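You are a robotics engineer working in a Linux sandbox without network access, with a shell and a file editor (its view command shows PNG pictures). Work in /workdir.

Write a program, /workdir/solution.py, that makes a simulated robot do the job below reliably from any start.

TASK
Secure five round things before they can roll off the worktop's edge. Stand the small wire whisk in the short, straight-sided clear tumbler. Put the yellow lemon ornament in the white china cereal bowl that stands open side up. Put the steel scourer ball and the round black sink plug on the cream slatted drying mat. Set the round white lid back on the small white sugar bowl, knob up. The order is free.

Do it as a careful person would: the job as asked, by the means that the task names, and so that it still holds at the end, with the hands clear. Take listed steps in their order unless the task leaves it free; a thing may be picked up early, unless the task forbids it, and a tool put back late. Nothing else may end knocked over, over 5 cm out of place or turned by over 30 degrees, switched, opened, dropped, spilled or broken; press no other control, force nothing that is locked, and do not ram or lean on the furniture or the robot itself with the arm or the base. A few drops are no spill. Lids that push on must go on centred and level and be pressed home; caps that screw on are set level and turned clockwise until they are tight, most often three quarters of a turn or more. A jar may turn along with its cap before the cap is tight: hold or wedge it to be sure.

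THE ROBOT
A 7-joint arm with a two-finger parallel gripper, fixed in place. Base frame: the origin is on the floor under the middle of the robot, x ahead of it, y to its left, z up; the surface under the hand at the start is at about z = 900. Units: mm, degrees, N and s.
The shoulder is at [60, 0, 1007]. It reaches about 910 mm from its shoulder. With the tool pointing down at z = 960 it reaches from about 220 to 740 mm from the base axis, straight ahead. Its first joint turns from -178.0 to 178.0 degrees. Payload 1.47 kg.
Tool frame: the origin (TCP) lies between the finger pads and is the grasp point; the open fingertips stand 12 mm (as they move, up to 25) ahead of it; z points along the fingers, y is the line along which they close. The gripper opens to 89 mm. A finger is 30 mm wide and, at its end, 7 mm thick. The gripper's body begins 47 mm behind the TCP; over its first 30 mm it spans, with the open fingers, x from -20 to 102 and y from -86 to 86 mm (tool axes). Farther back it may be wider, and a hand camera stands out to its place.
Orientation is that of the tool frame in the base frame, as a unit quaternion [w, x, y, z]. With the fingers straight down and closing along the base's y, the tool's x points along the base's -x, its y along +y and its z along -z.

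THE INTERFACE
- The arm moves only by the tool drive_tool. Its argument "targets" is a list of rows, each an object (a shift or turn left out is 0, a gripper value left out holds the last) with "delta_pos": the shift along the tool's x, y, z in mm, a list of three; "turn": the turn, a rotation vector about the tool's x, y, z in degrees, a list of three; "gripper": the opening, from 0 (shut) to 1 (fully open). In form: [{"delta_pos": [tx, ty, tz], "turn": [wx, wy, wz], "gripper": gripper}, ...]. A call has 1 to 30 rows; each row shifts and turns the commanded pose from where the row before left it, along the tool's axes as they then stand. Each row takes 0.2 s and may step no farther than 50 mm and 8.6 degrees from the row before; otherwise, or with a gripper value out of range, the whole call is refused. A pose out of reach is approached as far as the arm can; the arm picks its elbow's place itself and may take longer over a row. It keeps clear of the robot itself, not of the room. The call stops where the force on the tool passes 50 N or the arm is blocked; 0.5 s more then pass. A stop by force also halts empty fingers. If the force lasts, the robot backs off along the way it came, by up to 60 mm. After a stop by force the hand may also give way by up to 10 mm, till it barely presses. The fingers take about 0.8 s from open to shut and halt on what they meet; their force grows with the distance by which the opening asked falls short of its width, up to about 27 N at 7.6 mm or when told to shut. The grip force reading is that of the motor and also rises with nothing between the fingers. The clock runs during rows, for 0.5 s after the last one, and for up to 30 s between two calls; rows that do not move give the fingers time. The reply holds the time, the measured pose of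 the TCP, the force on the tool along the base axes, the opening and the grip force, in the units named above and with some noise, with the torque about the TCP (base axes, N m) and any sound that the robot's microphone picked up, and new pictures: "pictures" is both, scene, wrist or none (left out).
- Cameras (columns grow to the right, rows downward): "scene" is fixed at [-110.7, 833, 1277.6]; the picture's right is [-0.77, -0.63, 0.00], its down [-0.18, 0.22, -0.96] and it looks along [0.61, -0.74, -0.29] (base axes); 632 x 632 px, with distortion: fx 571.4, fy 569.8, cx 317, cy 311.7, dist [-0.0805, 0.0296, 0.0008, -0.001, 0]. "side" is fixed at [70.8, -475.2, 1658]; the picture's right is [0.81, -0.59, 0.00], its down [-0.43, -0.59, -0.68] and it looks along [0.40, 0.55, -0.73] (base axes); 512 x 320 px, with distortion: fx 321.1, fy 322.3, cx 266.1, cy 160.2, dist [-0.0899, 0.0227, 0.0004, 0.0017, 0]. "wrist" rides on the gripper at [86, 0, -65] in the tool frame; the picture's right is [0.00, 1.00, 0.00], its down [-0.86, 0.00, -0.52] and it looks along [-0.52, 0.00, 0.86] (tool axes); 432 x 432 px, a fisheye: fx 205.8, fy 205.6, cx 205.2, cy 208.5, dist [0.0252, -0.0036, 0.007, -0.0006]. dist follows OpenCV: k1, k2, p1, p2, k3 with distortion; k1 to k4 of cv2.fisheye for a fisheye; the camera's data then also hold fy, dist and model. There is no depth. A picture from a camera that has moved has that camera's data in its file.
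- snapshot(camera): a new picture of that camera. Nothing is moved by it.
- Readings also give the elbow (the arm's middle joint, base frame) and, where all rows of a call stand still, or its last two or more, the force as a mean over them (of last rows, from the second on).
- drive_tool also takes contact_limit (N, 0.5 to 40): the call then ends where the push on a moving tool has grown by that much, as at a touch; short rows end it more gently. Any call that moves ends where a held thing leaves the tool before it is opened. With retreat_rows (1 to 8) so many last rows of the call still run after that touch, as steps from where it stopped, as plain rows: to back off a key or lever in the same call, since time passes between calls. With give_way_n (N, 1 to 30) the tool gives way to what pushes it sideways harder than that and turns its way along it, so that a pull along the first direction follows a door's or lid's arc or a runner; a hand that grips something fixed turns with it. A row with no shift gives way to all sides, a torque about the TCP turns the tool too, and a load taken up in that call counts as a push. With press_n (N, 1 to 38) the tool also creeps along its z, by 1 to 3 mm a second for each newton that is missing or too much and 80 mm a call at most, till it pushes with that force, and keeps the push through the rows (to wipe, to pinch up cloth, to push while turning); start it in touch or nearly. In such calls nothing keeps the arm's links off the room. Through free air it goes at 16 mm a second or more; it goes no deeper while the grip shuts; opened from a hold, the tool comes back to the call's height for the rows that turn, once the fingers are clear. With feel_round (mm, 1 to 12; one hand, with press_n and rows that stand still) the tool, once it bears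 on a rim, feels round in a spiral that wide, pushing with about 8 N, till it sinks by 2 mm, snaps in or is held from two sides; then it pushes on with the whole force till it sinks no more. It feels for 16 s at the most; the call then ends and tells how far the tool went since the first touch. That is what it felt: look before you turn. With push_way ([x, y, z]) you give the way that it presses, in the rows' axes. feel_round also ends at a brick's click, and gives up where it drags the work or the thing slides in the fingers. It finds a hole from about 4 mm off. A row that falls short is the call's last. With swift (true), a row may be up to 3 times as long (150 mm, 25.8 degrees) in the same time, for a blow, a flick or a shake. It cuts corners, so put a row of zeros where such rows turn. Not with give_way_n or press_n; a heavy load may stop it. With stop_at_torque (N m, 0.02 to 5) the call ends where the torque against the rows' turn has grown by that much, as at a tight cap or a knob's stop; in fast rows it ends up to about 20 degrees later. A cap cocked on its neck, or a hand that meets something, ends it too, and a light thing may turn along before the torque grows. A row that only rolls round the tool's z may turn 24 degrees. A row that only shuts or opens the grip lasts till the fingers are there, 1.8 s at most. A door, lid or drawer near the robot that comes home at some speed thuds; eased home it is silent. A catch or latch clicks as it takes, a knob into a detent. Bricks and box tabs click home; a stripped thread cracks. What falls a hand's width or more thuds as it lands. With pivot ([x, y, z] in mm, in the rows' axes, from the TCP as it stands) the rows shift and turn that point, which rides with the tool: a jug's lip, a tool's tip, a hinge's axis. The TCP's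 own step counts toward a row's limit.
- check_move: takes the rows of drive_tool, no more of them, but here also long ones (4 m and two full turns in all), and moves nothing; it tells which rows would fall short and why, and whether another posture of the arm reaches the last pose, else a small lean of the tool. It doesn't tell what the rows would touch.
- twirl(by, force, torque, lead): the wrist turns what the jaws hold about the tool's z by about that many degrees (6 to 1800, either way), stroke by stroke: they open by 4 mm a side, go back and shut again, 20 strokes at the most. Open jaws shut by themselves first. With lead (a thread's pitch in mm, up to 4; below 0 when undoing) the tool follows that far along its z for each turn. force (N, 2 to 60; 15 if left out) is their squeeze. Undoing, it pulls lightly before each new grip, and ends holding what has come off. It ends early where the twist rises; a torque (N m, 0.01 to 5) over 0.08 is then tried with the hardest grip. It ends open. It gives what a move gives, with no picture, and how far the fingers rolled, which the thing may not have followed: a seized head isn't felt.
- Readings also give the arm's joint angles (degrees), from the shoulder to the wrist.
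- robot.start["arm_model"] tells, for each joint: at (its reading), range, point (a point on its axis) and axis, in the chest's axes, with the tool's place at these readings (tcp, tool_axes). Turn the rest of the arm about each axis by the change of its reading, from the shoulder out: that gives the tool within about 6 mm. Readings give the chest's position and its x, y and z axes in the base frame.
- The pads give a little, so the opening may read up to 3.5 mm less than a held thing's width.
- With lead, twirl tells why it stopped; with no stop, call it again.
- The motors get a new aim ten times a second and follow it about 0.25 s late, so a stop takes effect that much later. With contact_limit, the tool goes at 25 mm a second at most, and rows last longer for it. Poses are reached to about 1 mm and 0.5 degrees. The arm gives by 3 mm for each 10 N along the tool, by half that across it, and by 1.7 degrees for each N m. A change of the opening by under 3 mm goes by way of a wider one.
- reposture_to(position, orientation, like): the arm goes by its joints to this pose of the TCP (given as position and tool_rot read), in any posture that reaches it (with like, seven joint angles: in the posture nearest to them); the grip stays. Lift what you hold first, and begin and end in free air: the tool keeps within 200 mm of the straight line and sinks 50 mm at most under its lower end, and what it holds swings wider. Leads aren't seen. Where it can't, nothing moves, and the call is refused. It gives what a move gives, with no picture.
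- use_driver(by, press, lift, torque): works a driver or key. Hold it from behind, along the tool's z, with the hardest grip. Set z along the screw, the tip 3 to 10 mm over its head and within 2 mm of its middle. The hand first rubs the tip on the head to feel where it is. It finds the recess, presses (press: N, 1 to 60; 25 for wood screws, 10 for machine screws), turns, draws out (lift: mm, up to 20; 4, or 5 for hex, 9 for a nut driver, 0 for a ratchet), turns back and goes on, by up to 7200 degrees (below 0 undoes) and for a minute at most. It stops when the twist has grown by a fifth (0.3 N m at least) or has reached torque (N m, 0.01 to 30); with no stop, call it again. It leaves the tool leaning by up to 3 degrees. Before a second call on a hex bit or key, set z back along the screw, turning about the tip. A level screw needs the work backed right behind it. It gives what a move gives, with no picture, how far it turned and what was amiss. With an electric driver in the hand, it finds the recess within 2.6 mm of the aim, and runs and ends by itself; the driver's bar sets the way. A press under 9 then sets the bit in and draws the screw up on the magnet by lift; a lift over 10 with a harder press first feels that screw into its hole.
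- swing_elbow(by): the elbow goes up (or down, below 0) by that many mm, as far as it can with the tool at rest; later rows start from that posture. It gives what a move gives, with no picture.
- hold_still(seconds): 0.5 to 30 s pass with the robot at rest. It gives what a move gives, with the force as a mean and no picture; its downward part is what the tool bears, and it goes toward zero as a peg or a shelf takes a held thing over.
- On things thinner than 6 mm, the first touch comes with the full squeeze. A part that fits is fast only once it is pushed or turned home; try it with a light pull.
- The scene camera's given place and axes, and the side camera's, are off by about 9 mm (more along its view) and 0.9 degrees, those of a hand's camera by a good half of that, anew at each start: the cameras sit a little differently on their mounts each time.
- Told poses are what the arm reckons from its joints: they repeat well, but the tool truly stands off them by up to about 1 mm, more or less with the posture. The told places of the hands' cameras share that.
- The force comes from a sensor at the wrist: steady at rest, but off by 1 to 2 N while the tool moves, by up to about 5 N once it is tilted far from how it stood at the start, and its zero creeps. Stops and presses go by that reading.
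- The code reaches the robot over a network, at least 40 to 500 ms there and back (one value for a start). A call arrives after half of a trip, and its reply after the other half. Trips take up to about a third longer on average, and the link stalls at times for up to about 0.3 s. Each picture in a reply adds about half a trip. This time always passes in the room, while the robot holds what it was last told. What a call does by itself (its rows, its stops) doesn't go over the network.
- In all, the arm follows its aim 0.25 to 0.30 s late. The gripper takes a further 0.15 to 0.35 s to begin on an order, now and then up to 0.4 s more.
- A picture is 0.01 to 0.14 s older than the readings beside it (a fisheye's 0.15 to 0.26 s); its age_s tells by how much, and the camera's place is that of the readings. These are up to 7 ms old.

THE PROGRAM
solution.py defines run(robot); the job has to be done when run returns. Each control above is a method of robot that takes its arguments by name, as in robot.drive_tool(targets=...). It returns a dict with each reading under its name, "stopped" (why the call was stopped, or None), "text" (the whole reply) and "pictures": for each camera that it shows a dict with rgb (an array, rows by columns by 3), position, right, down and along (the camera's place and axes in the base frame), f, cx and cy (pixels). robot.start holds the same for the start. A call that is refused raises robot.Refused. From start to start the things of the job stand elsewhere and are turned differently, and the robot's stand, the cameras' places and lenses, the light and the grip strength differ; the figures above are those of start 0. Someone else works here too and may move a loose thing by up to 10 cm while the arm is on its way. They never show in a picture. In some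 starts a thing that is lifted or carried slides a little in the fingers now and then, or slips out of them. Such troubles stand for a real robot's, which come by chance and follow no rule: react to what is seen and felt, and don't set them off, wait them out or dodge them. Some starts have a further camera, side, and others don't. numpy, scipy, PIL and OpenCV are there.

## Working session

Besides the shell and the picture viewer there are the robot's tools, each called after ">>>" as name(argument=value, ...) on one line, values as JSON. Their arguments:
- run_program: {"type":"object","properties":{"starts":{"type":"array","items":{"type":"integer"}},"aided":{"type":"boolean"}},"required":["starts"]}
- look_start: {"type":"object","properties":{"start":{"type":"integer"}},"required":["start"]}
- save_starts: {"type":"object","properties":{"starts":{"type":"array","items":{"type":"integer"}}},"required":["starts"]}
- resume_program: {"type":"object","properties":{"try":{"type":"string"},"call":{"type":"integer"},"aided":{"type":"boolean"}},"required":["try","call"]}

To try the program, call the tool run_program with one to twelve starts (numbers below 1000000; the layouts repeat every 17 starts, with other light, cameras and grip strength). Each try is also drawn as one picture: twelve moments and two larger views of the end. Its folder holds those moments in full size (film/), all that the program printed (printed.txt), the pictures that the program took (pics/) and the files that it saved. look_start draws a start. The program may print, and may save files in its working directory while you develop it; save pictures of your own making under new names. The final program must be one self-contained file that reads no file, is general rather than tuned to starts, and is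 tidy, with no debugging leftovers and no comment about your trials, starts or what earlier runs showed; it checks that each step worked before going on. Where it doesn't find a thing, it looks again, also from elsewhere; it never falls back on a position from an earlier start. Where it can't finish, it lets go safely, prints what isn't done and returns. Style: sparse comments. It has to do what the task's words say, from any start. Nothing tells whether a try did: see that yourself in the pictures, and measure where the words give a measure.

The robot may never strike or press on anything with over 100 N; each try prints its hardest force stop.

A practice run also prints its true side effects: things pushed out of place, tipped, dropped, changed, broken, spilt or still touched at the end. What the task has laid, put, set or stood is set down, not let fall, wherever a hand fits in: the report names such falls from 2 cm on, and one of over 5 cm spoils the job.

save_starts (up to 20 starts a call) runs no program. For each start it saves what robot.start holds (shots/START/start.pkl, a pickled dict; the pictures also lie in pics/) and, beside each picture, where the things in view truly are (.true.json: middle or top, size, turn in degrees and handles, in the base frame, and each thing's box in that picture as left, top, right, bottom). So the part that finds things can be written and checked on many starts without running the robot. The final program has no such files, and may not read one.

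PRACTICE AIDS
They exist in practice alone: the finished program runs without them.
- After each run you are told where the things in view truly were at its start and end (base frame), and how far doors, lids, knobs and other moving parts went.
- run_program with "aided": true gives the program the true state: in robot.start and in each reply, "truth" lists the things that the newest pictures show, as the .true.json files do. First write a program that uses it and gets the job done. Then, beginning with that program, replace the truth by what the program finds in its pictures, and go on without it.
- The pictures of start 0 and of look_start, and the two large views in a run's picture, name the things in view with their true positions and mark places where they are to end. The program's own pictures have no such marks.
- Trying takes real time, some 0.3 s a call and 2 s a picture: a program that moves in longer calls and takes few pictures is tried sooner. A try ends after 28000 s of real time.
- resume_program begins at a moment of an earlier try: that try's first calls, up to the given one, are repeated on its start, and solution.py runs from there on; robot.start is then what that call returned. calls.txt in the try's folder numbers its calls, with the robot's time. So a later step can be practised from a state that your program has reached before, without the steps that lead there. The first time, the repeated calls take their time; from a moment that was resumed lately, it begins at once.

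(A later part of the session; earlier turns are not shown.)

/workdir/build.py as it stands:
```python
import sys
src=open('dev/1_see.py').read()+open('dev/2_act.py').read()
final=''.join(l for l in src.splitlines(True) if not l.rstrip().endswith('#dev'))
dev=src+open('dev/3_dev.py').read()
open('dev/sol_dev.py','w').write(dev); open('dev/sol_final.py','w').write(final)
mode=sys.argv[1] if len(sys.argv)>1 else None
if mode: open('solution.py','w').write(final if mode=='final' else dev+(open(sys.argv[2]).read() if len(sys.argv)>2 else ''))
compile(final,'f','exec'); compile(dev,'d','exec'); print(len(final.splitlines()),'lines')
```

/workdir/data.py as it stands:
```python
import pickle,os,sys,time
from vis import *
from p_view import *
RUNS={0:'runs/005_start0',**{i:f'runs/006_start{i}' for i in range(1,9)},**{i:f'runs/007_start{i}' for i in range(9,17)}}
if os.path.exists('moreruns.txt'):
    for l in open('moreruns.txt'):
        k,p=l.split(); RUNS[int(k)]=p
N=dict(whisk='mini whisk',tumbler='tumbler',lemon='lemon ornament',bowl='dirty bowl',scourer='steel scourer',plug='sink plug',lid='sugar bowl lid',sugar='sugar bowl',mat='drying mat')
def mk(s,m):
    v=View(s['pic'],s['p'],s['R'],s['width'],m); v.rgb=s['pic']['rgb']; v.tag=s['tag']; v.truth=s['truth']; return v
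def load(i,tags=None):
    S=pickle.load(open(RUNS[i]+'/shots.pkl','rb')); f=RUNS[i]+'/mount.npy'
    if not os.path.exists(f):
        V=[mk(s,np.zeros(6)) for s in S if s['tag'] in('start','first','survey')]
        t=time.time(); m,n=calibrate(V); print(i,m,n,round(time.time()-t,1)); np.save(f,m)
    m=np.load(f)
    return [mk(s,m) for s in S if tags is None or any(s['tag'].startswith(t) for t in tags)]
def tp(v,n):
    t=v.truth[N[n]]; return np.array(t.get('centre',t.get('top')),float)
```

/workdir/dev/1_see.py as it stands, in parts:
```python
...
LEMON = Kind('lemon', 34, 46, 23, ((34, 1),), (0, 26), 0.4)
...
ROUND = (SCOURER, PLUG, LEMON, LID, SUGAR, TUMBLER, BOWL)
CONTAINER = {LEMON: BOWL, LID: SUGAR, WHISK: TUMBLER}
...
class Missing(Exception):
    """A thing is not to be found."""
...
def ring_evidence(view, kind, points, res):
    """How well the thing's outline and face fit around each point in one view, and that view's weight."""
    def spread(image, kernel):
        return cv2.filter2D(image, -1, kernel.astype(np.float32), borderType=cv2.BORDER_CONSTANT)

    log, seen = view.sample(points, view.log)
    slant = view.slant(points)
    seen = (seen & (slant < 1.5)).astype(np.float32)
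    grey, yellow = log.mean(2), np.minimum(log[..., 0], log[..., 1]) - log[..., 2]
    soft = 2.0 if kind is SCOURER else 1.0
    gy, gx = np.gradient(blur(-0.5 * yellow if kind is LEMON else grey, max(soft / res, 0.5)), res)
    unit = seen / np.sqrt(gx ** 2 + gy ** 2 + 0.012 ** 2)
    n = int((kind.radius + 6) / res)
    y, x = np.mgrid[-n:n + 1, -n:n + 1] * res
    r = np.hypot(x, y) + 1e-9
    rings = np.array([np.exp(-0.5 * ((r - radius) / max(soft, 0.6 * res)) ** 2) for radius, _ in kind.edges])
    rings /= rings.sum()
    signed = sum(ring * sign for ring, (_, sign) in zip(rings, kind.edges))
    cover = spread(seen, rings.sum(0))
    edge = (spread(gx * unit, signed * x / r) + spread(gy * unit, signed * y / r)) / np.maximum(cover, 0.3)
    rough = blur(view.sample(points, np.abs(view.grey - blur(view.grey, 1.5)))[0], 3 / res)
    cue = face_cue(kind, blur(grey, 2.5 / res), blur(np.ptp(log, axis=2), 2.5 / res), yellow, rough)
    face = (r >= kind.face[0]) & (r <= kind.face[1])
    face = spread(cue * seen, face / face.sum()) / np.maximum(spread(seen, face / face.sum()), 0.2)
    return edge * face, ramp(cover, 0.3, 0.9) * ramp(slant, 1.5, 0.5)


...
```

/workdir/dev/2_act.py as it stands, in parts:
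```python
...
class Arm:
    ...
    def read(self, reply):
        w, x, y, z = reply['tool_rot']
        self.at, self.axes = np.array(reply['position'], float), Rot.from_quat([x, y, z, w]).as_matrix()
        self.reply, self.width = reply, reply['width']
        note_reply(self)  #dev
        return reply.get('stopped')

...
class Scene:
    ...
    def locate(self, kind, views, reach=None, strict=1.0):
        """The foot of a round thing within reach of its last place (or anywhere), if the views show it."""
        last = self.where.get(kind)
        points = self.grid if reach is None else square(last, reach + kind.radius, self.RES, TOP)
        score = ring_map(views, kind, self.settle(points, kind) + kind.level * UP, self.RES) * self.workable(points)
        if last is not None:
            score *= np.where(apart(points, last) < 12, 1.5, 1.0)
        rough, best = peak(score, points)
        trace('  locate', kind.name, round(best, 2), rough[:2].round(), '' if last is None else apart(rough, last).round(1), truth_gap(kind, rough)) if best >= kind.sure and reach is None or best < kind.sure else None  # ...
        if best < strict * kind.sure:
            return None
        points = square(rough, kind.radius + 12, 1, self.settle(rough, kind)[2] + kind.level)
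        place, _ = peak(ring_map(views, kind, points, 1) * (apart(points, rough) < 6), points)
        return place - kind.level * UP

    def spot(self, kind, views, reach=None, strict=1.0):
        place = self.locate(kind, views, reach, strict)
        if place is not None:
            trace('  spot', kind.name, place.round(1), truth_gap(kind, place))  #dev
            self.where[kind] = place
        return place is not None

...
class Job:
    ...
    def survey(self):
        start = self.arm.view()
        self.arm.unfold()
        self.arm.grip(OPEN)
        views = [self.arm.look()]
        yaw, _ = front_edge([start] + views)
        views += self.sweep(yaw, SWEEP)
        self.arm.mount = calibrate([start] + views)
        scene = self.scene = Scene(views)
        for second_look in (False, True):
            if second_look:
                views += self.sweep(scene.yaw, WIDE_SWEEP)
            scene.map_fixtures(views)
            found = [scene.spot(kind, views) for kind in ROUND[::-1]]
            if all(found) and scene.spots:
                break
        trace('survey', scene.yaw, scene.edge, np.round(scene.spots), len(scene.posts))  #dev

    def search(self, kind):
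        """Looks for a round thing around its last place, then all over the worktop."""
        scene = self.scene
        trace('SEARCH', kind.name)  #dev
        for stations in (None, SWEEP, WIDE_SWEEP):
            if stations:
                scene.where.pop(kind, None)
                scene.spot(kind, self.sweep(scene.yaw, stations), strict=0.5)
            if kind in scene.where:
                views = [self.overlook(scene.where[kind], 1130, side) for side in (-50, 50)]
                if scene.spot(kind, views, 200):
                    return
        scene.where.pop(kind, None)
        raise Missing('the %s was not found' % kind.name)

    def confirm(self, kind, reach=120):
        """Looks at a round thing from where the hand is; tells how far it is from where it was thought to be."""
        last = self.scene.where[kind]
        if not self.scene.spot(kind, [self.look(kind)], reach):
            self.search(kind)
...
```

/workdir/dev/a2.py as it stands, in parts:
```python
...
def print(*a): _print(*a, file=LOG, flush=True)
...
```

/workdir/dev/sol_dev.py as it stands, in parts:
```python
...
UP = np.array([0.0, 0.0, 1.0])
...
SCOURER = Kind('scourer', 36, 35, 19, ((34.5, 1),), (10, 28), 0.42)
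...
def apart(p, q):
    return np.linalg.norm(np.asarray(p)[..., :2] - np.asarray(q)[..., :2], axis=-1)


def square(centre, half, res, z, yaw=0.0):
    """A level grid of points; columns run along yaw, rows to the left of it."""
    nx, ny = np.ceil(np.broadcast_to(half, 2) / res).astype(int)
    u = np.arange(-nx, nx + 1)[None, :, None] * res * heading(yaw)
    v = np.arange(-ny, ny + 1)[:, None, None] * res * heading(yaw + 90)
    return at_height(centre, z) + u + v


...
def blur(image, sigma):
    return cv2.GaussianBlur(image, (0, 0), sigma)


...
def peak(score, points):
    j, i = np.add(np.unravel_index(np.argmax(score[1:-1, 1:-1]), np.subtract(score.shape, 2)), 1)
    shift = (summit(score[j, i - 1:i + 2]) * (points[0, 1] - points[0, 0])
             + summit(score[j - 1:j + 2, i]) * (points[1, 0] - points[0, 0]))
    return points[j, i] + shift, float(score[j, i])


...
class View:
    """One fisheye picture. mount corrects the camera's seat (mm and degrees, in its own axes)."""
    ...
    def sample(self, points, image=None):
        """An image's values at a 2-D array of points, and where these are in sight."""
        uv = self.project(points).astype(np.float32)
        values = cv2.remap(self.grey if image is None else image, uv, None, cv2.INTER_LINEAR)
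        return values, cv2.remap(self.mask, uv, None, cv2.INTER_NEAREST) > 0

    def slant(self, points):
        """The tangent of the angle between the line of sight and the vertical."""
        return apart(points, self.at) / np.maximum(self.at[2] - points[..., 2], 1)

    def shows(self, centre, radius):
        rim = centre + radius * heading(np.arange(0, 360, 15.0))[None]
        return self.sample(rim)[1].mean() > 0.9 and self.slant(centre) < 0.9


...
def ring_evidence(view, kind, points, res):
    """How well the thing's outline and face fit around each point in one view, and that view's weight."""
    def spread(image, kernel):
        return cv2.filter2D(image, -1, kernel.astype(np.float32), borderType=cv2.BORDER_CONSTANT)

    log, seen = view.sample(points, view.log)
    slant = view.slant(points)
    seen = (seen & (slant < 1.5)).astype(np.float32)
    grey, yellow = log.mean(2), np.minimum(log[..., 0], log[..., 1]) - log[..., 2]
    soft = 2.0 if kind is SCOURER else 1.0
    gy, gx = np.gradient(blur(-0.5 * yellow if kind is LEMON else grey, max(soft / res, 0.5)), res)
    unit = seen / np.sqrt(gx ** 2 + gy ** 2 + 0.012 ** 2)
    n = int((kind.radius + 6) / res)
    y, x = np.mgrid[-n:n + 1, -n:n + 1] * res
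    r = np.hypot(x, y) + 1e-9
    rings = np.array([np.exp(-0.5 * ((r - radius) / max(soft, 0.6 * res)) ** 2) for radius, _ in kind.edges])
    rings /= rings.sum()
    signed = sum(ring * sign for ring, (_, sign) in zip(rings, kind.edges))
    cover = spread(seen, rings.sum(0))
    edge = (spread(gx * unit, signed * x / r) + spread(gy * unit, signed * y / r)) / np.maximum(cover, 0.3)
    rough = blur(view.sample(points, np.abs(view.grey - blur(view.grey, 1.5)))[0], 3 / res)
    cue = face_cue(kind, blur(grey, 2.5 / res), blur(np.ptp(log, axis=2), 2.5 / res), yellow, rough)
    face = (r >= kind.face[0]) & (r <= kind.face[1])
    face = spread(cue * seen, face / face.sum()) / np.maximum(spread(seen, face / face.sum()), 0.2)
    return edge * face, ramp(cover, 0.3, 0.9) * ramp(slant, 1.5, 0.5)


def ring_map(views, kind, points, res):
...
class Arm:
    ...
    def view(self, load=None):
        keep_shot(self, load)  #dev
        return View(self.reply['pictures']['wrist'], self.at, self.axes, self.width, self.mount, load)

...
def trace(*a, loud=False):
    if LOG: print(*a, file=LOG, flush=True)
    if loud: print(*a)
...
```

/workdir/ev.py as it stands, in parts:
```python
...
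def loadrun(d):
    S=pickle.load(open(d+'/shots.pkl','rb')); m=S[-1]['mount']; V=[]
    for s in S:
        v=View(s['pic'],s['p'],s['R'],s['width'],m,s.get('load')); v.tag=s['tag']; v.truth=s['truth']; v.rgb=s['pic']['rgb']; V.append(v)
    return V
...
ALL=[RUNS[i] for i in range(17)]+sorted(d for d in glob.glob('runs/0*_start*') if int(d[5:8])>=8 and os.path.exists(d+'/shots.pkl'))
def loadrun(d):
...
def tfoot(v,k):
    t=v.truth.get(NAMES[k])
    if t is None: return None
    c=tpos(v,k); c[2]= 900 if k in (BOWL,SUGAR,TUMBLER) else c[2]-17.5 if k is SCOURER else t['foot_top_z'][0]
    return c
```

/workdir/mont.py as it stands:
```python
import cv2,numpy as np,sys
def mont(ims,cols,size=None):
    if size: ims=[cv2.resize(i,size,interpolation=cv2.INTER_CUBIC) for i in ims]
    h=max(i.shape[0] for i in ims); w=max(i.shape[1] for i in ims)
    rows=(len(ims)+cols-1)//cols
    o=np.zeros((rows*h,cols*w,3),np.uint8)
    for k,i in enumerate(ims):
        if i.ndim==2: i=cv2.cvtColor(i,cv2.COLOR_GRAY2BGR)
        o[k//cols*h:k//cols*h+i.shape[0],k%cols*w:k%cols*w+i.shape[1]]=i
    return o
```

```bash
cd /workdir && cat > t44.py <<'E'
from ev import *
from multiprocessing import Pool
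cv2.setNumThreads(1)
def one(d):
    V=loadrun(d); out=[]; n=0; lastf=None
    for i,v in enumerate(V):
        f=tfoot(v,SCOURER)
        if f is None or i<10 or f[2]<890 or f[2]>930: continue
        if not (v.shows(f+19*UP,36) and v.slant(f+19*UP)<0.6): continue
        if lastf is None or apart(f,lastf)>5: n=0
        lastf=f; n+=1
        if n>3: continue
        out.append((d,i,f,pickle.load(open(d+'/shots.pkl','rb'))[i],v.at,v.axes))
    return out
if __name__=='__main__':
    R=sum(Pool(2).map(one,[d for d in ALL if int(d[5:8])>=9 and int(d[5:8]) not in (13,14)]),[]); print(len(R))
    M={d:pickle.load(open(d+'/shots.pkl','rb'))[-1].get('mount') for d in set(r[0] for r in R)}
    pickle.dump([(d,i,f,s,M[d]) for d,i,f,s,_,_ in R if M[d] is not None],open('scour.pkl','wb'))
E
python t44.py; cat > t45.py <<'E'
from ev import *
import sol_dev, inspect
D=pickle.load(open('scour.pkl','rb'))
VV=[(d,i,f,View(s['pic'],s['p'],s['R'],s['width'],m,s['load'])) for d,i,f,s,m in D]
src=inspect.getsource(sol_dev.ring_evidence)
def variant(expr):
    s=src.replace("    soft = 2.0","    rough = blur(view.sample(points, np.abs(view.grey - blur(view.grey, 1.5)))[0], 3 / res)\n    soft = 2.0").replace("else grey, max","else %s, max"%expr)
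    exec(s,sol_dev.__dict__)
    T=[];F=[];E=[]
    for d,i,f,v in VV:
        pts=square(f,160,2.0,f[2]); sc=sol_dev.ring_map([v],SCOURER,pts+19*UP,2.0); near=apart(pts,f)
        T.append(sc[near<10].max()); F.append((sc*(near>30)).max()); E.append(apart(peak(sc*(near<12),pts)[0],f))
    T=np.array(T); o=np.argsort(T)[:5]
    print(expr,'true',np.percentile(T,[0,2,10,50]).round(2),'false',np.percentile(F,[50,90,98,100]).round(2),'err',np.percentile(E,[50,90,100]).round(1),[(VV[j][0][5:],VV[j][1],round(T[j],2),round(F[j],2)) for j in o])
for e in ('grey','grey - 3*rough','grey - 6*rough','grey - 12*rough','-8*rough'): variant(e)
E
python t45.py | sed 's/np.float..//g'
```

```text
159
grey true [0.28 0.34 0.47 0.67] false [0.19 0.27 0.44 0.6 ] err [ 2.2  4.5 10.4] [('015_start57', 13, (0.28), (0.09)), ('015_start57', 83, (0.29), (0.29)), ('015_start57', 12, (0.29), (0.12)), ('015_start57', 104, (0.33), (0.48)), ('015_start40', 12, (0.38), (0.19))]
grey - 3*rough true [0.32 0.38 0.49 0.71] false [0.2  0.28 0.42 0.59] err [ 2.5  4.2 10.3] [('015_start57', 13, (0.32), (0.11)), ('015_start57', 83, (0.34), (0.27)), ('015_start57', 104, (0.35), (0.42)), ('015_start57', 12, (0.37), (0.13)), ('009_start21', 21, (0.41), (0.07))]
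grey - 6*rough true [0.33 0.41 0.51 0.72] false [0.2  0.29 0.48 0.63] err [ 2.5  4.3 10.1] [('015_start57', 13, (0.33), (0.13)), ('015_start57', 104, (0.36), (0.39)), ('015_start57', 83, (0.37), (0.26)), ('009_start21', 21, (0.41), (0.07)), ('015_start57', 12, (0.42), (0.14))]
grey - 12*rough true [0.34 0.43 0.51 0.72] false [0.21 0.29 0.51 0.65] err [ 2.8  4.4 10. ] [('015_start57', 13, (0.34), (0.13)), ('015_start57', 104, (0.37), (0.39)), ('009_start21', 21, (0.41), (0.09)), ('011_start27', 15, (0.42), (0.15)), ('012_start41', 13, (0.43), (0.26))]
-8*rough true [0.26 0.33 0.46 0.69] false [0.18 0.26 0.4  0.61] err [2.9 4.8 9.3] [('015_start57', 104, (0.26), (0.3)), ('015_start57', 13, (0.26), (0.12)), ('011_start27', 15, (0.31), (0.11)), ('015_start57', 14, (0.32), (0.12)), ('009_start21', 21, (0.33), (0.08))]
```

```bash
cd /workdir && python - <<'E'
def edit(p,pairs):
    s=open(p).read()
    for a,b in pairs:
        assert s.count(a)==1,(s.count(a),a); s=s.replace(a,b)
    open(p,'w').write(s)
edit('dev/1_see.py',[('''    soft = 2.0 if kind is SCOURER else 1.0
    gy, gx = np.gradient(blur(-0.5 * yellow if kind is LEMON else grey, max(soft / res, 0.5)), res)
''','''    rough = blur(view.sample(points, np.abs(view.grey - blur(view.grey, 1.5)))[0], 3 / res)
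    contrast, soft = {LEMON: (-0.5 * yellow, 1.0), SCOURER: (grey - 6 * rough, 2.0)}.get(kind, (grey, 1.0))
    gy, gx = np.gradient(blur(contrast, max(soft / res, 0.5)), res)
'''),('''    rough = blur(view.sample(points, np.abs(view.grey - blur(view.grey, 1.5)))[0], 3 / res)
    cue =''','''    cue =''')])
edit('dev/2_act.py',[('''        if last is not None:
            score *= np.where(apart(points, last) < 12, 1.5, 1.0)
''','''        for other, place in self.where.items():
            if other is kind:
                score *= np.where(apart(points, place) < 12, 1.5, 1.0)
            elif other in ROUND and CONTAINER.get(kind) is not other and CONTAINER.get(other) is not kind:
                score *= np.where(apart(points, place) < 20, 0.6, 1.0)
'''),('''        scene = self.scene
        trace('SEARCH', kind.name)  #dev
''','''        scene, faint = self.scene, None
        trace('SEARCH', kind.name)  #dev
'''),('''                if scene.spot(kind, views, 200):
                    return
        scene.where.pop(kind, None)
        raise Missing('the %s was not found' % kind.name)
''','''                if scene.spot(kind, views, 200):
                    return
                if not stations:
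                    faint = scene.locate(kind, views, 200, strict=0.7)
        scene.where.pop(kind, None)
        if faint is None:
            raise Missing('the %s was not found' % kind.name)
        scene.where[kind] = faint
''')])
E
python build.py dev
```

```text
1257 lines
```

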